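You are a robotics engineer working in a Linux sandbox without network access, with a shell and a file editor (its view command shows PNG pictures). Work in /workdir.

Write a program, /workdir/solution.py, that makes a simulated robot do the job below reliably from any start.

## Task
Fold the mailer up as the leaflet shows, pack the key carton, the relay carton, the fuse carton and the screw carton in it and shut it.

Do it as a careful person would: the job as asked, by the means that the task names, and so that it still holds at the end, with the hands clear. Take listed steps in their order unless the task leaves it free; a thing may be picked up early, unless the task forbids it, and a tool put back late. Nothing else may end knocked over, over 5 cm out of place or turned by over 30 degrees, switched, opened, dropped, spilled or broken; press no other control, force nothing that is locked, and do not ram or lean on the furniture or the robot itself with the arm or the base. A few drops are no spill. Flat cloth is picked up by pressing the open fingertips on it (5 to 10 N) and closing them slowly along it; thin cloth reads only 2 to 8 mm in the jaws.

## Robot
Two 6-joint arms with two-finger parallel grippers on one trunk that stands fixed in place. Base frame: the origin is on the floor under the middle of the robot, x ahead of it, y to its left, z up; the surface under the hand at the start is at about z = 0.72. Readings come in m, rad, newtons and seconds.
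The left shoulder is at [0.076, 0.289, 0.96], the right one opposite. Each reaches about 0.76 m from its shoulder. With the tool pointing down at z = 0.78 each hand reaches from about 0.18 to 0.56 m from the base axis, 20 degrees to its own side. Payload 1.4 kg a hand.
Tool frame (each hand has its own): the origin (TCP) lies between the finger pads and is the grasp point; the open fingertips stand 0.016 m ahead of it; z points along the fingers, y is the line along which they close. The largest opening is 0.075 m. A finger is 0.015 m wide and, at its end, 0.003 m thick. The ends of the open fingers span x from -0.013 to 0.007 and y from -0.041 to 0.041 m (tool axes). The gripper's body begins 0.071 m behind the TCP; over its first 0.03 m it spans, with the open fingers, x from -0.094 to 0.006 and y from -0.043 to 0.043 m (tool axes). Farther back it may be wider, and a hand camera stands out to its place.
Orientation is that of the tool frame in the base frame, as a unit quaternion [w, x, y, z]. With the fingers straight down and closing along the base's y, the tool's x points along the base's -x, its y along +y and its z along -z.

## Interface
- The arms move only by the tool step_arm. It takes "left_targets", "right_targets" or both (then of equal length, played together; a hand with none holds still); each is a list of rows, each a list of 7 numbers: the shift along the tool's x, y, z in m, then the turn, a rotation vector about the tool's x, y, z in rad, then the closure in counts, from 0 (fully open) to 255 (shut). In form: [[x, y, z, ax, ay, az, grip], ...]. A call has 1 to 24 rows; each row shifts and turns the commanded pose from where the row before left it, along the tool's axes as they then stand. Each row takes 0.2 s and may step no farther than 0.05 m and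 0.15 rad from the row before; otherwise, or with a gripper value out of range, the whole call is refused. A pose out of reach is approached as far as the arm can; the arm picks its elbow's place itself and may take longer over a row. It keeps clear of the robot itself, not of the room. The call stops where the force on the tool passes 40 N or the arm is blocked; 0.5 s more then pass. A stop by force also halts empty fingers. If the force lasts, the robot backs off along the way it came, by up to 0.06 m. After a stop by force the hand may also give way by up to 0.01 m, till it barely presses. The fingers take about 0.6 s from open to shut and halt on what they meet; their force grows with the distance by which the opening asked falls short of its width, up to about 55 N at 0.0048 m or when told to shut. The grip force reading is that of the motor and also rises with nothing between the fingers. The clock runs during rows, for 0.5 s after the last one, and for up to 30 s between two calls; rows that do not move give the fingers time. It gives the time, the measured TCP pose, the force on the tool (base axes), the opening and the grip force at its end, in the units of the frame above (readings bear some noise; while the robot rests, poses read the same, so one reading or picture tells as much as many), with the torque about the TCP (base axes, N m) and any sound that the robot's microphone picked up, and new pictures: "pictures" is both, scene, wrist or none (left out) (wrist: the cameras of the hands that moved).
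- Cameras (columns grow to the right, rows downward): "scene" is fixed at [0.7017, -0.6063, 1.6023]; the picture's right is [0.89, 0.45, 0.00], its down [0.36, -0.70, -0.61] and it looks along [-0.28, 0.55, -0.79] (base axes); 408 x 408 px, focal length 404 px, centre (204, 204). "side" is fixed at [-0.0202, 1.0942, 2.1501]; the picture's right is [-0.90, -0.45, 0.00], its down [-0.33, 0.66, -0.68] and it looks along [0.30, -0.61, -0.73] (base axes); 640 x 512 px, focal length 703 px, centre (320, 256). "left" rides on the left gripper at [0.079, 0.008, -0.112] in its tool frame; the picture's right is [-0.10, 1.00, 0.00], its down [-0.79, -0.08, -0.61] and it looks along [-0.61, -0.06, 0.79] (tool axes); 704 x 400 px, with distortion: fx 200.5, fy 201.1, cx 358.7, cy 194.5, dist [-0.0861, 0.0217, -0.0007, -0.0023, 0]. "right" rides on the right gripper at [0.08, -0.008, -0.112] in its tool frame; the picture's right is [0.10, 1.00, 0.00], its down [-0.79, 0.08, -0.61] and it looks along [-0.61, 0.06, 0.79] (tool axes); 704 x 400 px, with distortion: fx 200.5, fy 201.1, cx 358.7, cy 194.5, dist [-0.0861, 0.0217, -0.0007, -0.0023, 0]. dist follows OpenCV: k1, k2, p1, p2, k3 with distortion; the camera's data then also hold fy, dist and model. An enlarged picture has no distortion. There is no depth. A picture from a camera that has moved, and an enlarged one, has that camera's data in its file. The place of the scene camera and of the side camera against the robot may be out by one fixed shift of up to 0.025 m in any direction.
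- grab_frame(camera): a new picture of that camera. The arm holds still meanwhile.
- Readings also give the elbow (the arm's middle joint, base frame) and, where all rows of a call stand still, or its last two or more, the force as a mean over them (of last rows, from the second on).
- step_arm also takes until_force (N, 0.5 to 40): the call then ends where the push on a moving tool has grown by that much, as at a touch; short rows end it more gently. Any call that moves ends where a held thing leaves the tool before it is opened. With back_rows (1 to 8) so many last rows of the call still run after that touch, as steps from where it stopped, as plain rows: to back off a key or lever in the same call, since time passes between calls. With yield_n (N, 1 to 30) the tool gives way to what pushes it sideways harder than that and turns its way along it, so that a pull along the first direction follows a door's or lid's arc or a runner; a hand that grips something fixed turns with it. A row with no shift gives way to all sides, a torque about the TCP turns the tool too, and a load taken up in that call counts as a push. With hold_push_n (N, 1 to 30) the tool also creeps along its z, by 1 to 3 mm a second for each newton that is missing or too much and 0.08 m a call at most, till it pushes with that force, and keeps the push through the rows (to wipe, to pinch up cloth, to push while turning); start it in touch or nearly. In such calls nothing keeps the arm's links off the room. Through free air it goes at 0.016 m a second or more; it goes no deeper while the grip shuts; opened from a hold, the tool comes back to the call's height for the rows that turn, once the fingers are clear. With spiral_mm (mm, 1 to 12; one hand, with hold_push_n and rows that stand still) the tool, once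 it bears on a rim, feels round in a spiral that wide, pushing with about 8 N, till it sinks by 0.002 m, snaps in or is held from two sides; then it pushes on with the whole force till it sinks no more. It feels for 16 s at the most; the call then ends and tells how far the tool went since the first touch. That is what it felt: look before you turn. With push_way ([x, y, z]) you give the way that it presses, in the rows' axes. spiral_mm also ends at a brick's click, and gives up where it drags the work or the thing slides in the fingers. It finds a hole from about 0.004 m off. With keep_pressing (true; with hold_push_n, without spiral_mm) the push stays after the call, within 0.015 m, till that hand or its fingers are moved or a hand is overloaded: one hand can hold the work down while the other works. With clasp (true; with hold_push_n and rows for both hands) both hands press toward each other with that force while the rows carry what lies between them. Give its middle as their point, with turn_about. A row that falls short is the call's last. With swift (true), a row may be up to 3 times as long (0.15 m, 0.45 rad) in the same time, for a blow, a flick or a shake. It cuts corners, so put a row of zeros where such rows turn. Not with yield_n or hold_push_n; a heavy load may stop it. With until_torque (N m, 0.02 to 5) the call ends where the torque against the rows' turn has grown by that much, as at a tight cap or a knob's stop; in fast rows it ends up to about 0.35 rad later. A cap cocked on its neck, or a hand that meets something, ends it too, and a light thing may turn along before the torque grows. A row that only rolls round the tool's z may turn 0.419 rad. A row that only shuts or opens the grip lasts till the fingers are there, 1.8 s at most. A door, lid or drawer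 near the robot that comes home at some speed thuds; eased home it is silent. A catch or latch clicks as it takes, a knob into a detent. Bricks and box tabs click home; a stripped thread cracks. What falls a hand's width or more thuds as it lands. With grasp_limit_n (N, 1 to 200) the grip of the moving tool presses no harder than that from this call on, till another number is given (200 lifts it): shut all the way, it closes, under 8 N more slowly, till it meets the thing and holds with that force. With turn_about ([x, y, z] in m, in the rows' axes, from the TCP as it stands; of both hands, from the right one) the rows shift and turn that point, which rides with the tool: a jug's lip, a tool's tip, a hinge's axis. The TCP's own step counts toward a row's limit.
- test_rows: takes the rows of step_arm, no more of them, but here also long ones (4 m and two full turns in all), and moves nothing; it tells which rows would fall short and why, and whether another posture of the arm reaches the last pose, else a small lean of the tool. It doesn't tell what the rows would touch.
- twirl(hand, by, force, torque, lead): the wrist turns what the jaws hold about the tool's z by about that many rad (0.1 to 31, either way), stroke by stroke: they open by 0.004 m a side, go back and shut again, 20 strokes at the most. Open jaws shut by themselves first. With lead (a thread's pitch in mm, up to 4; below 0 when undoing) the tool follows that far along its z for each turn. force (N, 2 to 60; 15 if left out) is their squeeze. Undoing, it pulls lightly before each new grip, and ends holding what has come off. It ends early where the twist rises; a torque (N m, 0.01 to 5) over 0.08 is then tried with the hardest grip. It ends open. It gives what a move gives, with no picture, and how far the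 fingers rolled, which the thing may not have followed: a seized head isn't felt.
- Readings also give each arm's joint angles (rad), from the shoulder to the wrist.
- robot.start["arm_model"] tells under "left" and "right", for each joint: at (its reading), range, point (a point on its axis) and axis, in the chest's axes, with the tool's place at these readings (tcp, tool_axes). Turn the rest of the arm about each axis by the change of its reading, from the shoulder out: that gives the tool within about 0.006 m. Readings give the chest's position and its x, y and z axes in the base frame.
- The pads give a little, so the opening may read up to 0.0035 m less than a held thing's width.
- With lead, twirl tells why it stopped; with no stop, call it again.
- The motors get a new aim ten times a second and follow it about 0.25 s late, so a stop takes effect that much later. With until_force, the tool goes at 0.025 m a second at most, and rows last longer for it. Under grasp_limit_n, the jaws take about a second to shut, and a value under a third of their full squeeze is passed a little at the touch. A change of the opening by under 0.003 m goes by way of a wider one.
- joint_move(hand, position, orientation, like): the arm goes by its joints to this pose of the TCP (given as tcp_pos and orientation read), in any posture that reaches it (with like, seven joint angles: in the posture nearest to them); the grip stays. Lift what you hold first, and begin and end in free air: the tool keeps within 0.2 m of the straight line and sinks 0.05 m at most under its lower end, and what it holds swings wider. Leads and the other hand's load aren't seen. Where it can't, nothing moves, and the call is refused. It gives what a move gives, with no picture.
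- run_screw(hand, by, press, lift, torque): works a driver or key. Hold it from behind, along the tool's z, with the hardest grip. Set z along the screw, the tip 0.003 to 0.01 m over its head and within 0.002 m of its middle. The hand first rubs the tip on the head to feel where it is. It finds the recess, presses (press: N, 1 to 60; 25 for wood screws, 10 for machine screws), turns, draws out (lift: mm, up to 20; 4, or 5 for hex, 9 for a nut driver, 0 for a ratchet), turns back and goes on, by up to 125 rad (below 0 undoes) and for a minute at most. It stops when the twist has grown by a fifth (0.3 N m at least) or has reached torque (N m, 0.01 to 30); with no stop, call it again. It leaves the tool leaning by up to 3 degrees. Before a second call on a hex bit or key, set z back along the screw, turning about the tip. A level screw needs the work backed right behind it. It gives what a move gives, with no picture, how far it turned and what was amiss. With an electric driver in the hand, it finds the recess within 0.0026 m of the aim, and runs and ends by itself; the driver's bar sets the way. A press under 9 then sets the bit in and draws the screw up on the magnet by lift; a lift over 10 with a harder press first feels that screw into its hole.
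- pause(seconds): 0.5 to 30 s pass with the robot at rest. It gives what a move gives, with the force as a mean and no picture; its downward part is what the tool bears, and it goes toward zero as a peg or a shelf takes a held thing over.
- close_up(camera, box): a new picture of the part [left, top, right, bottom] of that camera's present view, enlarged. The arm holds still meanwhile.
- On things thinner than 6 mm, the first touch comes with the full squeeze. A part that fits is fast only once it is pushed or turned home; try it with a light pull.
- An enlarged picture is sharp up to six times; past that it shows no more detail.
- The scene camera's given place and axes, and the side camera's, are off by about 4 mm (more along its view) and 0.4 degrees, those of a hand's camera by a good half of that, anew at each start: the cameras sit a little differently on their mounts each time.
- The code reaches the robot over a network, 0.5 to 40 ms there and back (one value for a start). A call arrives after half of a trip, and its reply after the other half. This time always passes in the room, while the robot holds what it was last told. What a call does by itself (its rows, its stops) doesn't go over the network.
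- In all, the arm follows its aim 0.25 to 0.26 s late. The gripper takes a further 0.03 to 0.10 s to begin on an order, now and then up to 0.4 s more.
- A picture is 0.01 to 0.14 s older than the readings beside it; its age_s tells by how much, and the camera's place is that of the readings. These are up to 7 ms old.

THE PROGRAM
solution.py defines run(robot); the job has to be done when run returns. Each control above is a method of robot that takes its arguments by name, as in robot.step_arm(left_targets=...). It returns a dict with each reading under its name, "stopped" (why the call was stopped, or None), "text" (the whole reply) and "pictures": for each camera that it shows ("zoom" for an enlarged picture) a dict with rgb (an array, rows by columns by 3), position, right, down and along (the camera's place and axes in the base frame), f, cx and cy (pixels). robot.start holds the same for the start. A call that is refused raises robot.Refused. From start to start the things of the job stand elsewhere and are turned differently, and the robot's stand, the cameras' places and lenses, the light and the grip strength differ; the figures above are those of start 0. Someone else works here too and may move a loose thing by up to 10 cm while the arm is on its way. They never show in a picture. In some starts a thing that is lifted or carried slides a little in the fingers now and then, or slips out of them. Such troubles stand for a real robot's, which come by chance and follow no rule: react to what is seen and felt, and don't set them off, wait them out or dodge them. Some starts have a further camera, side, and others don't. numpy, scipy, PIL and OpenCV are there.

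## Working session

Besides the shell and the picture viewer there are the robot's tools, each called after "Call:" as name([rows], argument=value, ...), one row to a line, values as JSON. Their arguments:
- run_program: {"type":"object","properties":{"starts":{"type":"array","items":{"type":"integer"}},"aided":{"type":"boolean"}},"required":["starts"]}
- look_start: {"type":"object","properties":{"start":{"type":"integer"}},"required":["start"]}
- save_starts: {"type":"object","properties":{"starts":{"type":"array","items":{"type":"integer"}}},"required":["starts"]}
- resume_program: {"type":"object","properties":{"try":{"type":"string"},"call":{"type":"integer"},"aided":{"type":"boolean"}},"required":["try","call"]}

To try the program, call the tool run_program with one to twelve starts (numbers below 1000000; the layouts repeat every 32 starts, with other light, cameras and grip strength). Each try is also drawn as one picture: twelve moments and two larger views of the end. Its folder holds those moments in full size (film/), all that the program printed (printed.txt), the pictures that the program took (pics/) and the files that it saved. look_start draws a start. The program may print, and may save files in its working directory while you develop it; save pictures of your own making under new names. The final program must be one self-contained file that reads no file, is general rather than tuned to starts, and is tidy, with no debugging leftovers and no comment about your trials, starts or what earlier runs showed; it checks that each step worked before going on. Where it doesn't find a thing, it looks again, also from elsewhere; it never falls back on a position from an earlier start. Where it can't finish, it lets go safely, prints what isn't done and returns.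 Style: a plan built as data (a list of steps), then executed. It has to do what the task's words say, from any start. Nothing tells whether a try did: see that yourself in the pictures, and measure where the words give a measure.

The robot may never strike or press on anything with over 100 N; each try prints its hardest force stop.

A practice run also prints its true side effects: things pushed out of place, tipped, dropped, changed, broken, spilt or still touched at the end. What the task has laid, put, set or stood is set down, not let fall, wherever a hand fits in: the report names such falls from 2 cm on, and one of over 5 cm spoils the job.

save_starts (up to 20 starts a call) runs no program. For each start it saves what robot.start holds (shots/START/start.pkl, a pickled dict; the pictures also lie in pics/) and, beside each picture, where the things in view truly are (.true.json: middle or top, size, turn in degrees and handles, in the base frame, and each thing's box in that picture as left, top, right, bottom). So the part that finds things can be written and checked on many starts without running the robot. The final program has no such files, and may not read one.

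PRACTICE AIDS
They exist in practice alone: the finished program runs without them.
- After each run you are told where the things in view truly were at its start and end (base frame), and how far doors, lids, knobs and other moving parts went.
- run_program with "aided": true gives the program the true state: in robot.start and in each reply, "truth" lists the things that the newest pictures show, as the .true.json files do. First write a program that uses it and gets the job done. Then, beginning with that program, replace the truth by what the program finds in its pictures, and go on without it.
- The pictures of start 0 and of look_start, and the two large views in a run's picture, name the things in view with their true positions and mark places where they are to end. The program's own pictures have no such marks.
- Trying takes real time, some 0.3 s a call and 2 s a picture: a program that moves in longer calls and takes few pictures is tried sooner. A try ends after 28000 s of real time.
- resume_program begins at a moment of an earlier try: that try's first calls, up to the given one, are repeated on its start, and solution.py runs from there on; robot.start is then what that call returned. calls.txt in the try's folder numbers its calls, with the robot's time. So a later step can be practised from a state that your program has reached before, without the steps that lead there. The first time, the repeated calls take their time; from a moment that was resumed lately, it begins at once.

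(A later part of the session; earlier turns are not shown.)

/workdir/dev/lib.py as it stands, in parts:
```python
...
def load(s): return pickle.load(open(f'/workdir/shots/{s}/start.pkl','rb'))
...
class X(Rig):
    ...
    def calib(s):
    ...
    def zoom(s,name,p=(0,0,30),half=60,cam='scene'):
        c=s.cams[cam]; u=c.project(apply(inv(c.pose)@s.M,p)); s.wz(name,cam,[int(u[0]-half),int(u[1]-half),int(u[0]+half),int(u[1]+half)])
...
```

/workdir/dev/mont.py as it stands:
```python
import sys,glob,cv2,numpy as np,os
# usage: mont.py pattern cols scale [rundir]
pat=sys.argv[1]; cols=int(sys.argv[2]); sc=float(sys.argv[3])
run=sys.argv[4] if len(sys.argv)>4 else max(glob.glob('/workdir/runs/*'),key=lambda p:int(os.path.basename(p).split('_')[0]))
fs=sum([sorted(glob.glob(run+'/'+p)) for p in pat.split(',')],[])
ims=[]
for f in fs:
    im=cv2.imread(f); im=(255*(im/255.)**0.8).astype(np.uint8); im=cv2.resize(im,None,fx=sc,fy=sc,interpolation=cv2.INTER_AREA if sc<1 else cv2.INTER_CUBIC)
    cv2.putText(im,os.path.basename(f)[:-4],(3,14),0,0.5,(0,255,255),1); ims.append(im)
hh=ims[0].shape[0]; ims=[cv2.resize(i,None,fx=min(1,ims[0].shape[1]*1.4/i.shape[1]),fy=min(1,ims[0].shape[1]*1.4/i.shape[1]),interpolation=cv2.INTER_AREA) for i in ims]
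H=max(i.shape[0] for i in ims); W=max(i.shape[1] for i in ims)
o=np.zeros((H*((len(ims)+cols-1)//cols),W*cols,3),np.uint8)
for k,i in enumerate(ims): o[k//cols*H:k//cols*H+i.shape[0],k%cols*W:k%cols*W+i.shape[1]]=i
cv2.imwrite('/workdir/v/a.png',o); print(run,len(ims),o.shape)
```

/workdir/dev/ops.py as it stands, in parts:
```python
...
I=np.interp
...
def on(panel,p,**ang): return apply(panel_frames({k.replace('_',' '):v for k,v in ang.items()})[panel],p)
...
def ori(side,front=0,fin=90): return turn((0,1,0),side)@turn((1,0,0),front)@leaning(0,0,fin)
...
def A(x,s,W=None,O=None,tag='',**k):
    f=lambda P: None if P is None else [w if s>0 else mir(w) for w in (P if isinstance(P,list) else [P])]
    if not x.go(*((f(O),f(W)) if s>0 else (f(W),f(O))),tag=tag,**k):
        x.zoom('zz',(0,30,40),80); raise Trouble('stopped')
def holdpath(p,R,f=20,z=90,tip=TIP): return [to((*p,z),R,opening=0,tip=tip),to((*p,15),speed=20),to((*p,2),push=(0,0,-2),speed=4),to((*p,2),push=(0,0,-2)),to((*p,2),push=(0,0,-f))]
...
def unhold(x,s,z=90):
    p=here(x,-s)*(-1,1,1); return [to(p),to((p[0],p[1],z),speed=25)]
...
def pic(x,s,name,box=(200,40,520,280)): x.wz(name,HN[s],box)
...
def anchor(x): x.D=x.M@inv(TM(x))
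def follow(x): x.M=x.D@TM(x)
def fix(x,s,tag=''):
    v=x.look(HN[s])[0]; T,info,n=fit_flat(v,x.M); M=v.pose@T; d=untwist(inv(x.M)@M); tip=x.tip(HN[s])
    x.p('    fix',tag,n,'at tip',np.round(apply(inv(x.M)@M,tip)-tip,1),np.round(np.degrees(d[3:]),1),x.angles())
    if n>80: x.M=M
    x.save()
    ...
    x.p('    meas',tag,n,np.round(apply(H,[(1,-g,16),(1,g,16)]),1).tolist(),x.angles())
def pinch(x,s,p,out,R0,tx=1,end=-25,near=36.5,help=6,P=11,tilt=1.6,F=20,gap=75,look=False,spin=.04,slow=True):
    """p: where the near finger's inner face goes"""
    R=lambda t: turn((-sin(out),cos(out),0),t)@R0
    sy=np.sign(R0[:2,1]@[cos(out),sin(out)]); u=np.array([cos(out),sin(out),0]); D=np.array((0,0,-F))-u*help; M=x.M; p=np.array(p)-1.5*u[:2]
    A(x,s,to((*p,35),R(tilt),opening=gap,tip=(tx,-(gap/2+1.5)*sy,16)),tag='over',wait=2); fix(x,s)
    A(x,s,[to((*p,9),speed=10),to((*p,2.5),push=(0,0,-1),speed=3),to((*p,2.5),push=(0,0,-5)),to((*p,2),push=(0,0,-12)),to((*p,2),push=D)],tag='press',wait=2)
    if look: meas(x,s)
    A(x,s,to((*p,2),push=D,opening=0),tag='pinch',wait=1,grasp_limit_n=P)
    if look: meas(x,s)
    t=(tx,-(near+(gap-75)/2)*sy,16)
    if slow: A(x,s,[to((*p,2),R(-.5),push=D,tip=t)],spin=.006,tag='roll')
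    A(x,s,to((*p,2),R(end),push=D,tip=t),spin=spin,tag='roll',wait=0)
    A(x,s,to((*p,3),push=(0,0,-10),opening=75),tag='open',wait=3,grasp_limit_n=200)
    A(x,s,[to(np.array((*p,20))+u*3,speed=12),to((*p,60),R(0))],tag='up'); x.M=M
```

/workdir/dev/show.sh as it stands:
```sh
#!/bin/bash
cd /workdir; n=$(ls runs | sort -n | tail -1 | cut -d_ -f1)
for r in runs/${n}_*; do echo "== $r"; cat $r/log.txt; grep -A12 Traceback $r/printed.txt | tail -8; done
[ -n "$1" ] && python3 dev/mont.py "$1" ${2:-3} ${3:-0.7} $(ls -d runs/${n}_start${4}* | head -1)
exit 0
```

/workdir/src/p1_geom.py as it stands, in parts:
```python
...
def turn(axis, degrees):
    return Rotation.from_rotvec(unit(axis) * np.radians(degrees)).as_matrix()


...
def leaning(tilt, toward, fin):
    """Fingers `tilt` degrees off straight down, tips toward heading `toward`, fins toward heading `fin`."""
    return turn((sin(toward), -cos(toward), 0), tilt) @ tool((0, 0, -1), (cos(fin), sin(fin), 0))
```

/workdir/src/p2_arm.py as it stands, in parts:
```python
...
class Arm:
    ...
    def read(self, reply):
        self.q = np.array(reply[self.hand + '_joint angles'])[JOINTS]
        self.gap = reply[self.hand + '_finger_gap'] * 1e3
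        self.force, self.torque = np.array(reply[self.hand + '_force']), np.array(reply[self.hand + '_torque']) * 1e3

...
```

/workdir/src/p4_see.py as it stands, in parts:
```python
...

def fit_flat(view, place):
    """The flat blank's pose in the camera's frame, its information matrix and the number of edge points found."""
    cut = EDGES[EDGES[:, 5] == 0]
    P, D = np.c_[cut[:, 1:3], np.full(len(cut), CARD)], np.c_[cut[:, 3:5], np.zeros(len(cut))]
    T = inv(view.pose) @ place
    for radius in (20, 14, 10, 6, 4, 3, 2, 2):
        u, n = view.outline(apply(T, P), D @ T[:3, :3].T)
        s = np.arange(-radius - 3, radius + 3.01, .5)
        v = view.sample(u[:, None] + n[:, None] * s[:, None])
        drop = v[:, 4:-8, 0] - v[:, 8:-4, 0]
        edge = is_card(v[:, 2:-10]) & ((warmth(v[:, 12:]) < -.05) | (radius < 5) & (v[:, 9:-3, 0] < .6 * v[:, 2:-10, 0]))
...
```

Call:
run_program(starts=[28,4,10], aided=true)

```text
start 28: the program ran to its end; ended at 73 s after 44 calls; force stops 0; side effects: none; picture: runs/049_start28/film.png
truly, at the start (base frame, m): mailer middle [0.373, -0.12, 0.721], turned -91.0 degrees; key carton middle [0.305, 0.154, 0.728], turned -101.0 degrees; mailer inside top [0.377, -0.12, 0.723], turned -91.0 degrees; relay carton middle [0.5, 0.094, 0.73], turned -6.0 degrees; fuse carton middle [0.466, -0.332, 0.728], turned -17.0 degrees; screw carton middle [0.334, -0.416, 0.728], turned -169.0 degrees; mailer left front ear middle [0.283, 0.009, 0.721], turned to -0.0 degrees (shut 90.0, open 0.0); mailer left outer wall middle [0.375, 0.015, 0.721], turned to 0.0 degrees (shut 90.0, open 0.0); mailer left wall top middle [0.376, 0.05, 0.721], turned to 0.0 degrees (shut 90.0, open 0.0); mailer right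 front ear middle [0.28, -0.246, 0.721], turned to -0.0 degrees (shut 90.0, open 0.0); mailer front wall middle [0.28, -0.119, 0.721], turned to 0.0 degrees (shut 90.0, open 0.0); mailer right outer wall middle [0.371, -0.255, 0.721], turned to 0.0 degrees (shut 90.0, open 0.0); mailer left inner wall middle [0.376, 0.084, 0.721], turned to 0.0 degrees (shut 90.0, open 0.0); mailer right wall top middle [0.371, -0.29, 0.721], turned to 0.0 degrees (shut 90.0, open 0.0); mailer right inner wall middle [0.37, -0.324, 0.721], turned to 0.0 degrees (shut 90.0, open 0.0); mailer right back ear middle [0.463, -0.249, 0.721], turned to 0.0 degrees (shut 90.0, open 0.0)
truly, at the end (base frame, m): mailer middle [0.371, -0.12, 0.722], turned -91.0 degrees; key carton middle [0.305, 0.154, 0.728], turned -101.0 degrees; mailer inside top [0.375, -0.12, 0.723], turned -91.0 degrees; relay carton middle [0.5, 0.094, 0.73], turned -6.0 degrees; fuse carton middle [0.466, -0.332, 0.728], turned -17.0 degrees; screw carton middle [0.334, -0.416, 0.728], turned -169.0 degrees; mailer right inner wall middle [0.367, -0.324, 0.727], turned to 8.6 degrees (shut 90.0, open 0.0); mailer right wall top middle [0.367, -0.29, 0.722], turned to 1.1 degrees (shut 90.0, open 0.0); mailer right outer wall middle [0.368, -0.255, 0.722], turned to -0.0 degrees (shut 90.0, open 0.0); mailer right front ear middle [0.278, -0.246, 0.73], turned to 0.0 degrees (shut 90.0, open 0.0); mailer right back ear middle [0.46, -0.249, 0.723], turned to 0.2 degrees (shut 90.0, open 0.0); mailer left inner wall middle [0.375, 0.084, 0.722], turned to -0.0 degrees (shut 90.0, open 0.0); mailer left wall top middle [0.375, 0.05, 0.722], turned to -0.0 degrees (shut 90.0, open 0.0); mailer left outer wall middle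 [0.374, 0.015, 0.722], turned to 0.0 degrees (shut 90.0, open 0.0); mailer left front ear middle [0.283, 0.009, 0.73], turned to 0.0 degrees (shut 90.0, open 0.0); mailer left back ear middle [0.465, 0.005, 0.723], turned to 0.0 degrees (shut 90.0, open 0.0)
truly, parts that move: mailer left front ear turns from 90 (shut) to 0 (open) degrees: -0 at the start, -0 to -0 on the way, 0 at the end; mailer left outer wall turns from 90 (shut) to 0 (open) degrees: 0 at the start, 0 to 0 on the way, 0 at the end; mailer left wall top turns from 90 (shut) to 0 (open) degrees: 0 at the start, 0 to 0 on the way, -0 at the end; mailer right front ear turns from 90 (shut) to 0 (open) degrees: -0 at the start, -0 to -0 on the way, 0 at the end; mailer front wall turns from 90 (shut) to 0 (open) degrees: 0 at the start, 0 to 42.2 on the way, 15.4 at the end; mailer right outer wall turns from 90 (shut) to 0 (open) degrees: 0 at the start, -0.2 to 0.1 on the way, -0 at the end; mailer left inner wall turns from 90 (shut) to 0 (open) degrees: 0 at the start, 0 to 0 on the way, -0 at the end; mailer right wall top turns from 90 (shut) to 0 (open) degrees: 0 at the start, 0 to 5.8 on the way, 1.1 at the end

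start 4: the program ran to its end; ended at 71 s after 42 calls; force stops 0; side effects: none; picture: runs/049_start4/film.png
truly, at the start (base frame, m): mailer middle [0.416, -0.079, 0.721], turned -95.0 degrees; key carton middle [0.417, 0.318, 0.728], turned -143.0 degrees; mailer inside top [0.42, -0.079, 0.723], turned -95.0 degrees; relay carton middle [0.53, 0.238, 0.73], turned -26.0 degrees; fuse carton middle [0.547, -0.324, 0.728], turned 35.0 degrees; screw carton middle [0.354, -0.48, 0.728], turned -142.0 degrees; mailer left front ear middle [0.335, 0.056, 0.721], turned to -0.0 degrees (shut 90.0, open 0.0); mailer front wall middle [0.323, -0.071, 0.721], turned to 0.0 degrees (shut 90.0, open 0.0); mailer left outer wall middle [0.427, 0.056, 0.721], turned to 0.0 degrees (shut 90.0, open 0.0); mailer left wall top middle [0.43, 0.091, 0.721], turned to 0.0 degrees (shut 90.0, open 0.0); mailer right front ear middle [0.314, -0.198, 0.721], turned to -0.0 degrees (shut 90.0, open 0.0); mailer left inner wall middle [0.433, 0.125, 0.721], turned to 0.0 degrees (shut 90.0, open 0.0); mailer right outer wall middle [0.405, -0.213, 0.721], turned to 0.0 degrees (shut 90.0, open 0.0); mailer right wall top middle [0.402, -0.248, 0.721], turned to 0.0 degrees (shut 90.0, open 0.0); mailer right inner wall middle [0.399, -0.282, 0.721], turned to 0.0 degrees (shut 90.0, open 0.0); mailer left back ear middle [0.518, 0.041, 0.721], turned to 0.0 degrees (shut 90.0, open 0.0)
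truly, at the end (base frame, m): mailer middle [0.417, -0.078, 0.722], turned -95.0 degrees; key carton middle [0.417, 0.318, 0.728], turned -143.0 degrees; mailer inside top [0.421, -0.079, 0.723], turned -95.0 degrees; relay carton middle [0.53, 0.238, 0.73], turned -26.0 degrees; fuse carton middle [0.547, -0.324, 0.728], turned 35.0 degrees; screw carton middle [0.354, -0.48, 0.728], turned -142.0 degrees; mailer right inner wall middle [0.4, -0.281, 0.727], turned to 8.2 degrees (shut 90.0, open 0.0); mailer right wall top middle [0.403, -0.248, 0.722], turned to 1.3 degrees (shut 90.0, open 0.0); mailer right outer wall middle [0.406, -0.213, 0.722], turned to -0.0 degrees (shut 90.0, open 0.0); mailer right front ear middle [0.316, -0.198, 0.729], turned to 0.0 degrees (shut 90.0, open 0.0); mailer right back ear middle [0.498, -0.213, 0.722], turned to 0.1 degrees (shut 90.0, open 0.0); mailer left inner wall middle [0.433, 0.125, 0.722], turned to -0.0 degrees (shut 90.0, open 0.0); mailer left wall top middle [0.43, 0.091, 0.722], turned to -0.0 degrees (shut 90.0, open 0.0); mailer left outer wall middle [0.428, 0.056, 0.722], turned to 0.0 degrees (shut 90.0, open 0.0); mailer left front ear middle [0.337, 0.056, 0.729], turned to 0.0 degrees (shut 90.0, open 0.0); mailer left back ear middle [0.518, 0.041, 0.722], turned to 0.0 degrees (shut 90.0, open 0.0)
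truly, parts that move: mailer left front ear turns from 90 (shut) to 0 (open) degrees: -0 at the start, -0 to -0 on the way, 0 at the end; mailer front wall turns from 90 (shut) to 0 (open) degrees: 0 at the start, 0 to 18.2 on the way, 14.8 at the end; mailer left outer wall turns from 90 (shut) to 0 (open) degrees: 0 at the start, 0 to 0.1 on the way, 0 at the end; mailer left wall top turns from 90 (shut) to 0 (open) degrees: 0 at the start, 0 to 0 on the way, -0 at the end; mailer right front ear turns from 90 (shut) to 0 (open) degrees: -0 at the start, -0 to -0 on the way, 0 at the end; mailer left inner wall turns from 90 (shut) to 0 (open) degrees: 0 at the start, 0 to 0 on the way, -0 at the end; mailer right outer wall turns from 90 (shut) to 0 (open) degrees: 0 at the start, -0.2 to 0.3 on the way, -0 at the end; mailer right wall top turns from 90 (shut) to 0 (open) degrees: 0 at the start, 0 to 8.8 on the way, 1.3 at the end

start 10: the program ran to its end; ended at 72 s after 45 calls; force stops 1, the hardest at 45 N; side effects: none; picture: runs/049_start10/film.png
truly, at the start (base frame, m): mailer middle [0.415, -0.019, 0.721], turned -94.0 degrees; key carton middle [0.373, 0.353, 0.728], turned -39.0 degrees; mailer inside top [0.419, -0.019, 0.723], turned -94.0 degrees; relay carton middle [0.602, 0.263, 0.73], turned -55.0 degrees; fuse carton middle [0.545, -0.371, 0.728], turned -46.0 degrees; screw carton middle [0.38, -0.424, 0.728], turned -112.0 degrees; mailer right wall top middle [0.404, -0.189, 0.721], turned to 0.0 degrees (shut 90.0, open 0.0); mailer right front ear middle [0.315, -0.14, 0.721], turned to -0.0 degrees (shut 90.0, open 0.0); mailer right inner wall middle [0.402, -0.223, 0.721], turned to 0.0 degrees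 (shut 90.0, open 0.0); mailer right outer wall middle [0.406, -0.154, 0.721], turned to 0.0 degrees (shut 90.0, open 0.0); mailer left front ear middle [0.331, 0.114, 0.721], turned to -0.0 degrees (shut 90.0, open 0.0); mailer right back ear middle [0.498, -0.152, 0.721], turned to 0.0 degrees (shut 90.0, open 0.0); mailer front wall middle [0.322, -0.013, 0.721], turned to 0.0 degrees (shut 90.0, open 0.0); mailer left outer wall middle [0.423, 0.116, 0.721], turned to 0.0 degrees (shut 90.0, open 0.0); mailer left wall top middle [0.425, 0.151, 0.721], turned to 0.0 degrees (shut 90.0, open 0.0); mailer back wall middle [0.508, -0.025, 0.721], turned to -0.0 degrees (shut 90.0, open 0.0)
truly, at the end (base frame, m): mailer middle [0.417, -0.016, 0.722], turned -94.0 degrees; key carton middle [0.373, 0.353, 0.728], turned -39.0 degrees; mailer inside top [0.421, -0.016, 0.723], turned -94.0 degrees; relay carton middle [0.602, 0.263, 0.73], turned -55.0 degrees; fuse carton middle [0.545, -0.371, 0.728], turned -46.0 degrees; screw carton middle [0.38, -0.424, 0.728], turned -112.0 degrees; mailer right inner wall middle [0.403, -0.22, 0.722], turned to 0.3 degrees (shut 90.0, open 0.0); mailer right wall top middle [0.406, -0.186, 0.722], turned to -0.1 degrees (shut 90.0, open 0.0); mailer right outer wall middle [0.408, -0.151, 0.722], turned to 0.0 degrees (shut 90.0, open 0.0); mailer right front ear middle [0.317, -0.137, 0.727], turned to 11.2 degrees (shut 90.0, open 0.0); mailer right back ear middle [0.5, -0.149, 0.724], turned to 5.1 degrees (shut 90.0, open 0.0); mailer left inner wall middle [0.43, 0.188, 0.722], turned to 0.0 degrees (shut 90.0, open 0.0); mailer left wall top middle [0.427, 0.153, 0.722], turned to -0.0 degrees (shut 90.0, open 0.0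); mailer left outer wall middle [0.425, 0.119, 0.722], turned to 0.0 degrees (shut 90.0, open 0.0); mailer left front ear middle [0.333, 0.117, 0.722], turned to 0.1 degrees (shut 90.0, open 0.0); mailer left back ear middle [0.516, 0.105, 0.722], turned to 0.0 degrees (shut 90.0, open 0.0)
truly, parts that move: mailer right wall top turns from 90 (shut) to 0 (open) degrees: 0 at the start, -0.1 to 0.3 on the way, -0.1 at the end; mailer right front ear turns from 90 (shut) to 0 (open) degrees: -0 at the start, -0 to 11.2 on the way, 11.2 at the end; mailer right inner wall turns from 90 (shut) to 0 (open) degrees: 0 at the start, 0 to 0.3 on the way, 0.3 at the end; mailer right outer wall turns from 90 (shut) to 0 (open) degrees: 0 at the start, -0.1 to 0.1 on the way, 0 at the end; mailer left front ear turns from 90 (shut) to 0 (open) degrees: -0 at the start, -0 to 0.1 on the way, 0.1 at the end; mailer right back ear turns from 90 (shut) to 0 (open) degrees: 0 at the start, 0 to 5.1 on the way, 5.1 at the end; mailer front wall turns from 90 (shut) to 0 (open) degrees: 0 at the start, 0 to 0 on the way, 0 at the end; mailer left outer wall turns from 90 (shut) to 0 (open) degrees: 0 at the start, 0 to 0 on the way, 0 at the end
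```

```bash
cd /workdir; dev/show.sh | cut -c1-150 | grep -v -E "open|up R|over|^#.. +R|fix"
```

```text
== runs/049_start10
cal 0.72 [-8,-3] -0.2 off[14,11,-32,27,19,-19] g[-7,-6,4,-2,6,2] off[-9,5,-20,39,-4,-53] g[-13,-12,2,-3,1,3]
#13 f L[-201,-21,140] e[-1,-1,0] F[0,0,-1] R[94,-87,109] e[2,-1,-1] F[0,0,0] 
#16 press R[88,-87,2] e[-2,-1,0] F[4,2,17] 
    meas  311 [[164.5, -88.5, 1.3], [92.6, -88.6, 2.9]]  M[-2,7,2],0,0
#18 pinch R[85,-88,2] e[-5,-2,0] F[3,1,16] gap63.5 
    meas  301 [[156.5, -88.6, 0.3], [93.1, -88.5, 2.8]]  M[-2,7,2],0,0
#20 roll R[76,-87,-8] e[-14,-1,-10] F[4,-2,12] gap25.8 
    zf rfe=11 M[-4,7,2],0,0
#24 b L[-200,-19,140] e[0,1,0] F[0,1,0] R[95,87,109] e[3,1,-1] F[2,-3,0] 
#27 press R[88,88,1] e[-3,2,-1] F[4,0,15] 
    meas  235 [[164.3, 88.0, 0.8], [92.8, 87.9, 2.8]]  M[-2,4,1],1,0
#29 pinch R[85,88,2] e[-5,2,0] F[3,-1,16] gap61.5 
    meas  239 [[156.4, 88.0, 0.3], [94.9, 87.9, 2.8]]  M[-2,4,1],1,0
#31 roll R[74,112,6] e[0,0,0] F[0,1,-1] !!room[0.48 1.52 0.24 1.41 2.03 0.58] gap54.6 STOP row 6 (right hand): the force on the tool passed its limit 
    zz rbe=5 M[-4,5,1],1,0
#36  L[-200,-20,138] e[0,0,-2] F[1,-1,0] R[201,-19,144] e[1,1,4] F[0,1,0] 
#37 ri L[-200,-20,138] e[0,0,-2] F[0,0,1] R[165,7,115] e[-3,7,5] F[0,1,1] 
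#40 press R[164,0,2] e[-3,0,0] F[2,0,15] 
#41 pinch R[163,1,2] e[-3,1,0] F[2,1,17] gap64.4 
#42 roll R[154,-1,-5] e[-13,-1,-7] F[2,-2,13] gap35.1 
    zri rbe=5 rfe=11 M[-4,6,1],1,0
== runs/049_start28
cal 0.64 [1,-2] -0.6 off[20,-3,-15,-33,21,-80] g[-4,-12,-4,-7,2,3] off[-7,-3,-18,5,16,66] g[-11,-2,5,-2,12,2]
#13 f L[-200,-20,140] e[0,0,0] F[0,-1,-1] R[39,-51,109] e[-1,-1,-1] F[1,0,0] 
#16 press R[41,-51,1] e[1,-2,-1] F[1,-7,22] 
    meas  166 [[41.1, -53.5, 2.7], [41.5, -127.9, 0.7]]  M[3,0,0],1,0
#18 pinch R[40,-48,2] e[0,0,0] F[0,-5,22] gap70.2 
    meas  165 [[41.0, -53.5, 2.6], [41.5, -123.7, 0.2]]  M[3,0,0],1,0
#20 roll R[44,-50,0] e[4,-2,-2] F[1,-9,20] gap66.3 
    zf F=15 M[-2,-1,2],1,0
#24 b L[-199,-20,139] e[1,0,-1] F[-1,-1,0] R[109,53,109] e[0,0,-1] F[1,0,0] 
#27 press R[105,47,-7] e[-4,-5,-9] F[-1,1,19] 
#28 pinch R[105,47,-7] e[-4,-4,-9] F[-1,6,19] gap70.2 
#29 roll R[104,38,-10] e[0,0,0] F[0,1,1] gap25.4 STOP row 6 (right hand): the arm was blocked (hand on something outside); the comman
    zz B=3 M[-2,-4,-8],1,0
#34  L[-200,-21,140] e[0,-1,0] F[1,0,1] R[200,-20,139] e[0,0,-1] F[0,-3,0] 
    zb2  M[-2,-4,-8],1,0
#36 ri L[-200,-21,140] e[0,-1,0] F[1,1,1] R[168,-1,110] e[0,-1,0] F[0,-1,-2] 
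#39 press R[165,2,4] e[-2,2,2] F[2,1,24] 
#40 pinch R[165,2,4] e[-2,2,2] F[3,1,25] gap65.2 
#41 roll R[163,1,4] e[-4,1,2] F[6,-1,23] gap61.6 
    zri riw=9 rwt=1 M[-2,-4,-8],1,0
== runs/049_start4
cal 0.79 [-1,17] 3.5 off[-47,23,-38,103,24,7] g[-15,-12,4,-1,-6,1] off[42,-26,3,-65,-12,-8] g[-2,5,5,4,1,1]
#13 f L[-201,-22,139] e[-1,-2,-1] F[0,0,-2] R[40,-51,110] e[0,-1,0] F[1,1,1] 
#16 press R[39,-48,2] e[-1,1,0] F[0,-5,24] 
    meas  176 [[40.7, -51.3, 2.4], [40.2, -125.6, -0.1]]  M[21,0,-2],-4,0
#18 pinch R[40,-48,2] e[0,1,0] F[2,-5,24] gap72.0 
    meas  177 [[40.6, -51.9, 2.2], [40.3, -123.9, -0.3]]  M[21,0,-2],-4,0
#20 roll R[38,-48,1] e[-2,0,-1] F[-1,-6,18] gap62.4 
    zf F=15 M[17,3,2],-3,0
#24 b L[-201,-21,142] e[-1,-1,2] F[-1,-2,0] R[112,51,110] e[3,-2,0] F[1,-1,0] 
#27 press R[105,49,3] e[-4,-3,1] F[-1,4,23] 
#28 pinch R[105,47,3] e[-4,-4,1] F[-1,3,23] gap70.4 
#29 roll R[107,25,-10] e[-2,-27,-12] F[-1,3,19] gap9.0 
    zb  M[16,2,1],-3,0
    zb2  M[17,2,1],-3,0
#34 ri L[-201,-19,142] e[-1,1,2] F[-1,0,0] R[168,1,109] e[0,1,-1] F[0,3,0] 
#37 press R[163,0,4] e[-3,0,2] F[5,-2,24] 
#38 pinch R[162,0,4] e[-4,0,2] F[4,-1,25] gap64.7 
#39 roll R[161,-1,4] e[-5,-1,2] F[6,-2,22] gap63.2 
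    zri riw=8 rwt=1 M[17,2,2],-3,0
```

```bash
cd /workdir; python3 - <<'E'
s=open('src/p4_see.py').read()
s=s.replace("def fit_flat(view, place):","def fit_flat(view, place, panels=NAMES):").replace("cut = EDGES[EDGES[:, 5] == 0]","cut = EDGES[(EDGES[:, 5] == 0) & np.isin(EDGES[:, 0], [NAMES.index(n) for n in panels])]")
open('src/p4_see.py','w').write(s)
s=open('dev/ops.py').read()
s=s.replace("spin=.04,slow=True","spin=.12,slow=False").replace("T,info,n=fit_flat(v,x.M)","T,info,n=fit_flat(v,x.M,getattr(x,'flat',NAMES))").replace("if n>80: x.M=M","if n>50 and np.abs(d[3:5]).max()<.05: x.M=M")
s+='''
def Rs(lean,hd=0,rho=0): return turn((1,0,0),rho)@turn((0,0,1),hd)@turn((0,1,0),lean)@N
def back_wall(x,s,tag='b'):
    A(x,s,to((120,120,110),leaning(25,90,90),tip=TIP),to((-130,0,130),ori(-15)),tag='to')
    pinch(x,s,(76,197),0,leaning(30,90,90),tx=6,end=-26,F=18,P=10)
    A(x,s,to((165,190,50),Rs(55,-20),tip=(1,-39,16),opening=75),holdpath((-65,-28),ori(-20,5)),tag='hold',wait=2)
    A(x,s,[to((165,190,30)),to((160,190,3),speed=6)],tag='down',wait=2)
    A(x,s,[to((97,190,3),push=(-1,0,0),speed=3)],tag='in')
    def b(th,f=1.5,X=97): return to(on('back',(X,190,-2),back=th),Rs(55+th/10,min(0,-20+th/5),th*.55),push=(0,-f*sin(th),f*cos(th)))
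    A(x,s,[b(a) for a in(10,20,30,45,60,75,90)],speed=12,tag='90'); x.zoom(tag+'0',(0,60,60),80)
    A(x,s,[b(a,0) for a in(75,60,45,35)]+[to(on('back',(190,190,-8),back=35))],speed=25,tag='back'); x.zoom(tag+'1',(0,60,60),80); follow(x)
def back_over(x,s,tag='c'):
    def b(th,f=2,X=75,off=3):
        return to(on('back',(X,61.5+I(th,(135,170),(145,120)),-off),back=th),Rs(I(th,(25,90,130,170),(85,80,55,35)),I(th,(25,60,90),(-15,0,8))),push=(0,-f*sin(th),f*cos(th)),tip=TIP,opening=0)
    A(x,s,b(22,0,185),unhold(x,s,30)+holdpath((-178,-15),ori(-25,0),z=30),tag='hold',wait=2)
    A(x,s,b(22,0),tag='under',speed=15)
    A(x,s,[b(a,I(a,(30,90),(0,2))) for a in(35,50,65,80,95)],speed=15,tag='95'); x.zoom(tag+'0',(0,60,60),80)
    A(x,s,[b(a) for a in(110,125,140)],speed=15,tag='140'); x.zoom(tag+'1',(0,0,60),80)
    A(x,s,[b(a,3) for a in(155,168,178)],speed=10,tag='178',wait=2); x.zoom(tag+'2',(0,0,30),80)
    A(x,s,[b(a,0) for a in(165,150,135,120,105,90,78)]+[b(75,0,185)],speed=22,tag='back'); x.zoom(tag+'3',(0,60,60),80); follow(x)
    x.flat=[n for n in NAMES if not any(k in n for k in('back','lid','tuck','wing'))]
def front_wall(x,s,tag='a'):
    A(x,s,[to((200,-20,150),N,tip=TIP),to((50,-60,100),leaning(0,0,180))],unhold(x,s,100)+[to((-190,-20,130),N)],tag='to')
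    pinch(x,s,(40,-50),-90,leaning(0,0,180),end=-35,near=35)
    A(x,s,to((60,-134,40),leaning(12,90,180),tip=(1,37.5,16)),holdpath((-70,15),ori(-28,12,150)),tag='hold',wait=2)
    A(x,s,to((60,-130,4),speed=8),tag='low'); pic(x,s,tag+'0')
    def arc(a,f=3.5,rad=0,lean=12):
        P=np.array([-63*cos(a)+2,63*sin(a)-12]) if a<=90 else np.array([-50*cos(a)-1.4*sin(a),1.4+50*sin(a)-1.4*cos(a)])
        return to((60,-61.5+P[0],P[1]),push=(0,f*sin(a)+rad*cos(a),f*cos(a)-rad*sin(a)))
    A(x,s,[arc(15,0,5),arc(25,3,4),arc(35,3,3),arc(45,3.5,2),arc(55),arc(65)],speed=5,tag='65')
    A(x,s,[arc(a,I(a,(90,170),(4,8))) for a in(80,90,105,120,135,150,165,176)],speed=8,tag='176',wait=2); pic(x,s,tag+'1')
    A(x,s,[arc(a,0) for a in(160,140,120,100,80)]+[to((60,-95,49)),to((60,-95,110))],speed=15,tag='back'); pic(x,s,tag+'2'); follow(x)
    x.flat=[n for n in x.flat if 'front' not in n]
'''
open('dev/ops.py','w').write(s)
E
cat > solution.py <<'E'
import sys; sys.path.insert(0,'/workdir/dev')
from ops import *
def run(robot):
    x=X(robot); x.calib(); anchor(x)
    back_wall(x,1); back_over(x,1); front_wall(x,1); x.zoom('d',(0,0,60),80)
E
```

```text
(no output)
```

Call:
run_program(starts=[28], aided=true)

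```text
start 28: the program crashed; ended at 61 s after 31 calls; force stops 0; side effects: kit box left inner is still touched; picture: runs/050_start28/film.png
truly, at the start (base frame, m): mailer middle [0.373, -0.12, 0.721], turned -91.0 degrees; key carton middle [0.305, 0.154, 0.728], turned -101.0 degrees; mailer inside top [0.377, -0.12, 0.723], turned -91.0 degrees; relay carton middle [0.5, 0.094, 0.73], turned -6.0 degrees; fuse carton middle [0.466, -0.332, 0.728], turned -17.0 degrees; screw carton middle [0.334, -0.416, 0.728], turned -169.0 degrees; mailer left front ear middle [0.283, 0.009, 0.721], turned to -0.0 degrees (shut 90.0, open 0.0); mailer left outer wall middle [0.375, 0.015, 0.721], turned to 0.0 degrees (shut 90.0, open 0.0); mailer left wall top middle [0.376, 0.05, 0.721], turned to 0.0 degrees (shut 90.0, open 0.0); mailer right front ear middle [0.28, -0.246, 0.721], turned to -0.0 degrees (shut 90.0, open 0.0); mailer front wall middle [0.28, -0.119, 0.721], turned to 0.0 degrees (shut 90.0, open 0.0); mailer right outer wall middle [0.371, -0.255, 0.721], turned to 0.0 degrees (shut 90.0, open 0.0); mailer left inner wall middle [0.376, 0.084, 0.721], turned to 0.0 degrees (shut 90.0, open 0.0); mailer right wall top middle [0.371, -0.29, 0.721], turned to 0.0 degrees (shut 90.0, open 0.0); mailer right inner wall middle [0.37, -0.324, 0.721], turned to 0.0 degrees (shut 90.0, open 0.0); mailer right back ear middle [0.463, -0.249, 0.721], turned to 0.0 degrees (shut 90.0, open 0.0)
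truly, at the end (base frame, m): mailer middle [0.382, -0.115, 0.722], turned -86.0 degrees; key carton middle [0.305, 0.155, 0.728], turned -102.0 degrees; mailer inside top [0.386, -0.115, 0.723], turned -86.0 degrees; relay carton middle [0.5, 0.094, 0.73], turned -6.0 degrees; fuse carton middle [0.478, -0.329, 0.728], turned -10.0 degrees; screw carton middle [0.334, -0.416, 0.728], turned -169.0 degrees; mailer left inner wall middle [0.366, 0.089, 0.721], turned to 0.7 degrees (shut 90.0, open 0.0); mailer left wall top middle [0.369, 0.055, 0.721], turned to -0.6 degrees (shut 90.0, open 0.0); mailer left outer wall middle [0.372, 0.02, 0.721], turned to -0.0 degrees (shut 90.0, open 0.0); mailer left front ear middle [0.281, 0.005, 0.722], turned to 0.0 degrees (shut 90.0, open 0.0); mailer right back ear middle [0.483, -0.235, 0.722], turned to 0.1 degrees (shut 90.0, open 0.0); mailer left back ear middle [0.464, 0.019, 0.722], turned to 0.0 degrees (shut 90.0, open 0.0); mailer right lid wing middle [0.575, -0.216, 0.722], turned to -0.0 degrees (shut 90.0, open 0.0); mailer back wall middle [0.475, -0.108, 0.722], turned to -0.0 degrees (shut 90.0, open 0.0); mailer lid middle [0.566, -0.101, 0.722], turned to -0.0 degrees (shut 90.0, open 0.0); mailer right outer wall middle [0.392, -0.249, 0.722], turned to 0.4 degrees (shut 90.0, open 0.0)
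truly, parts that move: mailer left front ear turns from 90 (shut) to 0 (open) degrees: -0 at the start, -0 to -0 on the way, 0 at the end; mailer left outer wall turns from 90 (shut) to 0 (open) degrees: 0 at the start, 0 to 0.1 on the way, -0 at the end; mailer left wall top turns from 90 (shut) to 0 (open) degrees: 0 at the start, -0.6 to 0 on the way, -0.6 at the end; mailer right front ear turns from 90 (shut) to 0 (open) degrees: -0 at the start, -0 to -0 on the way, -0 at the end; mailer front wall turns from 90 (shut) to 0 (open) degrees: 0 at the start, 0 to 0.1 on the way, 0.1 at the end; mailer right outer wall turns from 90 (shut) to 0 (open) degrees: 0 at the start, 0 to 0.4 on the way, 0.4 at the end; mailer left inner wall turns from 90 (shut) to 0 (open) degrees: 0 at the start, 0 to 0.7 on the way, 0.7 at the end; mailer right wall top turns from 90 (shut) to 0 (open) degrees: 0 at the start, 0 to 0 on the way, 0 at the end
Traceback (most recent call last):
  File "solution.py", line 5, in run
    back_wall(x,1); back_over(x,1); front_wall(x,1); x.zoom('d',(0,0,60),80)
                    ~~~~~~~~~^^^^^
  File "/workdir/dev/ops.py", line 69, in back_over
    A(x,s,[b(a,I(a,(30,90),(0,2))) for a in(35,50,65,80,95)],speed=15,tag='95'); x.zoom(tag+'0',(0,60,60),80)
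    ~^^^^^^^^^^^^^^^^^^^^^^^^^^^^^^^^^^^^^^^^^^^^^^^^^^^^^^^^^^^^^^^^^^^^^^^^^^
  File "/workdir/dev/ops.py", line 19, in A
    x.zoom('zz',(0,30,40),80); raise Trouble('stopped')
                               ^^^^^^^^^^^^^^^^^^^^^^^^
lib.Trouble: stopped
```

```bash
cd /workdir; dev/show.sh 'b*.png,c*.png,a*.png,d.png,zz.png' 4 0.7 | cut -c1-170
```

```text
== runs/050_start28
cal 0.65 [1,-2] -0.6 off[20,-2,-15,-33,23,-78] g[-5,-9,-7,-7,4,3] off[-8,-1,-18,6,16,65] g[-8,-5,4,-1,11,1]
#13 to L[-129,0,131] e[1,0,1] F[-1,-1,0] R[120,121,112] e[0,1,2] F[1,0,1] 
#14 over R[73,196,35] e[-1,-1,0] F[0,-2,-1] 
    fix  135 at tip [ 1.2  1.3 -1. ] [0.2 0.  0. ]  M[-2,-1,1],1,0
#16 press R[68,193,2] e[-6,-4,0] F[4,-1,20] 
#17 pinch R[68,193,2] e[-7,-4,0] F[3,-2,22] gap72.3 
#18 roll R[57,193,-2] e[-17,-4,-4] F[3,-1,20] gap47.8 
#19 open R[73,194,6] e[-1,-3,3] F[-1,-1,12] 
#20 up R[75,196,56] e[0,-1,-4] F[0,2,0] 
#21 hold L[-68,-30,3] e[-3,-2,1] F[-1,0,25] R[166,190,50] e[1,0,0] F[-2,-2,0] 
#22 down R[161,186,2] e[1,-4,-1] F[1,-2,1] 
#23 in R[122,203,3] e[25,13,0] F[7,2,1] 
#24 90 R[95,57,126] e[-2,-7,-4] F[0,1,0] 
    b0  M[-7,8,1],6,0
#26 back R[191,170,66] e[1,-2,-1] F[-1,-1,0] 
    b1  M[-7,8,1],6,0
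#28 hold L[-181,-15,2] e[-3,0,0] F[-1,0,24] R[164,162,50] e[-21,-36,-2] F[1,1,0] !!room[-0.31  1.66  0.41  1.24  0.1  -0.25] 
#29 under R[74,193,38] e[-1,-5,-13] F[2,3,-1] !!room[-0.12  2.18 -0.49  0.73  0.11  0.66] 
#30 95 R[66,127,111] e[0,0,0] F[-1,-3,0]  | right hand out of reach, approached as far as the arm can: row 7 (row 7: joint 4 at its end (1 is at the shoulder); short by 0
    zz liw=1 M[-2,-1,2],1,0
  File "solution.py", line 5, in run
    back_wall(x,1); back_over(x,1); front_wall(x,1); x.zoom('d',(0,0,60),80)
                    ~~~~~~~~~^^^^^
  File "/workdir/dev/ops.py", line 69, in back_over
    A(x,s,[b(a,I(a,(30,90),(0,2))) for a in(35,50,65,80,95)],speed=15,tag='95'); x.zoom(tag+'0',(0,60,60),80)
    ~^^^^^^^^^^^^^^^^^^^^^^^^^^^^^^^^^^^^^^^^^^^^^^^^^^^^^^^^^^^^^^^^^^^^^^^^^^
  File "/workdir/dev/ops.py", line 19, in A
    x.zoom('zz',(0,30,40),80); raise Trouble('stopped')
runs/050_start28 3 (286, 1144, 3)
```

View /workdir/v/a.png

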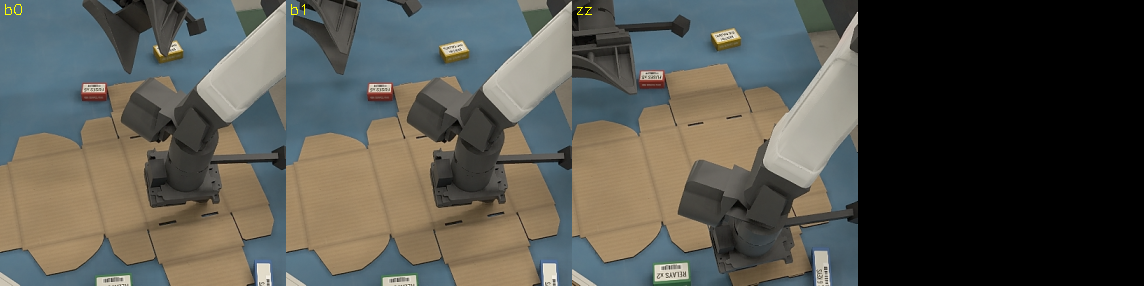

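```bash
cd /workdir; cat dev/chk.py; python3 - <<'E'
import sys; sys.path.insert(0,'dev')
from lib import *
a=Arm(load(28),'right'); print(a.range, a.at); print(a.points, a.axes, a.home)
E
```

```text
import sys; sys.path.insert(0,'/workdir/dev')
from lib import *
from scipy.spatial import cKDTree
def boxpts(lo,hi,st=8):
    g=[np.linspace(a,b,max(2,int((b-a)/st)+1)) for a,b in zip(lo,hi)]
    P=np.stack(np.meshgrid(*g,indexing='ij'),-1).reshape(-1,3)
    return P[(np.isclose(P,lo)|np.isclose(P,hi)).any(1)]
def cyl(a,b,r,st=10):
    a,b=np.array(a,float),np.array(b,float); d=unit(b-a); u=unit(np.cross(d,(0.3,0.5,0.8))); v=np.cross(d,u)
    return np.array([a+(b-a)*t+r*(u*cos(k)+v*sin(k)) for t in np.linspace(0,1,int(np.linalg.norm(b-a)/st)+2) for k in range(0,360,24)])
_F=[]
for z in np.arange(16,-60,-3.):
    xm=np.interp(-z,[-16,-6,6,25,38,47,50],[-5,-14,-23,-42,-56,-74,-94]); th=np.interp(-z,[-16,-4,8,55],[3,7,9,28])
    for x in np.linspace(6.5,xm,int((6.5-xm)/4)+2):
        for y in (0,th): _F.append((x,y,z))
_F=np.array(_F)
_B=np.vstack([boxpts((-94,-43,-83),(6,43,-60)),cyl((-44,0,-83),(-44,0,-150),29),boxpts((64,-24,-142),(108,24,-98)),boxpts((-15,-12,-135),(64,12,-120))])
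def hand(gap): 
    f=_F+(0,gap/2,0); return np.vstack([f,f*(1,-1,1)]),_B
def armpts(a,T,q):
    _,A,P=a.chain(q+a.error(q))
    return np.vstack([cyl(P[5],P[4],32),cyl(P[4],P[3],34),cyl(P[3],P[2],32,20),cyl(P[4]-A[4]*35,P[4]+A[4]*35,30),cyl(P[3]-A[3]*38,P[3]+A[3]*38,30)])
def panel_dist(P,ang,skip=()):
    out={}
    for n,T in panel_frames(ang).items():
        if n in skip: continue
        Q=apply(inv(T),P); O=np.array(PANELS[n][3],float); A,B=O,np.roll(O,-1,0)
        d=Q[:,None,:2]-A; e=B-A; t=np.clip((d*e).sum(-1)/((e*e).sum(-1)+1e-9),0,1); dd=np.linalg.norm(d-t[...,None]*e,axis=-1).min(1)
        ins=((((A[:,1]>Q[:,1,None])!=(B[:,1]>Q[:,1,None]))&(Q[:,0,None]<A[:,0]+(Q[:,1,None]-A[:,1])*e[:,0]/(e[:,1]+1e-12))).sum(1)%2)==1
        out[n]=np.hypot(np.where(ins,0,dd),Q[:,2]-1.4)-1.4
    return out
def ab(n): return {'floor':'fl','front':'F','back':'B'}.get(n) or (n if ' ' not in n else ''.join(w[0] for w in n.split()))
class C:
    def __init__(s,x0=385,y0=-60,yaw=-90,start=28):
        st=load(start); s.arms={h:Arm(st,h) for h in HANDS}; s.M=flat_frame(x0,y0,yaw); s.ims=[]
    def check(s,ang,L=None,R=None,tag='',draw=False,thr=12):
        """L,R=(p,R,gap,tip)"""
        o=tag+' '; pts={}
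        for h,w in zip(HANDS,(L,R)):
            if w is None: continue
            p,Rm,gap,tip=w; a=s.arms[h]; T=frame(p,Rm)@frame(-np.array(tip,float)); q,miss=a.solve(s.M@T,a.at); f,b=hand(gap)
            f,b=apply(T,f),apply(T,b); l=apply(inv(s.M),armpts(a,None,q)); pts[h]=np.vstack([f,b,l]); room=a.room(q)
            k=np.argmin(np.minimum(q-a.range[:,0],a.range[:,1]-q))
            o+=f"| {h[0].upper()} room {room:.2f}{'(j%d)'%k if room<.15 else ''}{' MISS%.0f'%miss if miss>1 else ''} "
            far=np.linalg.norm(f-p,axis=1)>14
            for nm,P in(('f',f[far]),('b',np.vstack([b,l]))):
                for n,d in panel_dist(P,ang).items():
                    if d.min()<(thr if nm=='b' else 3): o+=f"{nm}:{ab(n)}={d.min():.0f} "
            if b[:,2].min()<12: o+=f'bench={b[:,2].min():.0f} '
            W=apply(s.M,pts[h][:len(f)+len(b)+200]); d=np.hypot(np.maximum(W[:,0]-160,0),np.maximum(np.abs(W[:,2]-870)-20,0)).min()
            if d<25: o+=f'plat={d:.0f} '
        if len(pts)==2: o+=f"| hands={cKDTree(pts['left']).query(pts['right'])[0].min():.0f}"
        print(o)
        if draw: s.draw(ang,pts,tag)
    def draw(s,ang,pts,tag):
        row=[]
        for U in (np.array([[1,0,0],[0,-1,0]]),np.array([[1,0,0],[0,0,-1]]),np.array([[0,1,0],[0,0,-1]])):
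            im=np.full((330,470,3),255,np.uint8); c=np.array([235,190 if U[1,1] else 310]); f=lambda P:(P@U.T*.85+c).round().astype(int)
            for h,P in pts.items():
                u=f(P); u=u[(u>=0).all(1)&(u<(470,330)).all(1)]; im[u[:,1],u[:,0]]=(0,0,255) if h=='left' else (220,0,0)
            for n,T in panel_frames(ang).items(): cv2.polylines(im,[f(apply(T,[(*v,1.4) for v in PANELS[n][3]])).astype(np.int32)],True,(0,130,0),1)
            cv2.putText(im,tag,(4,14),0,.45,(0,0,0)); row.append(im)
        s.ims+=row
    def show(s): grid(s.ims,3)
def both(**k): return {f'{h} {n.replace("_"," ")}':v for n,v in k.items() for h in HANDS}
if __name__=='__main__':
    c=C(); a=c.arms['right']; T,A,P=a.chain(a.at); print(apply(inv(T),P)); print(A@T[:3,:3]); print(a.range, a.at, P)
[[-2.58  3.02]
 [-1.54  2.06]
 [ 0.03  3.05]
 [-1.54  1.54]
 [ 0.03  3.11]
 [-2.06  2.06]] [0.22 0.15 1.63 1.36 1.56 0.22]
[[  59.9 -300.2  919.2]
 [  79.4 -295.8  960.1]
 [ 117.1 -287.4 1221.3]
 [ 363.1 -232.4 1229.2]
 [ 402.  -223.7 1155.4]
 [ 363.6 -232.  1119.9]] [[ 0.    0.    1.  ]
 [-0.22  0.98  0.  ]
 [-0.22  0.98  0.  ]
 [-0.22  0.98  0.  ]
 [-0.98 -0.22 -0.01]
 [ 0.    0.01 -1.  ]] [[  -1.     -0.      0.    320.  ]
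 [  -0.      1.      0.01 -230.6 ]
 [  -0.      0.01   -1.    988.8 ]
 [   0.      0.      0.      1.  ]]
```

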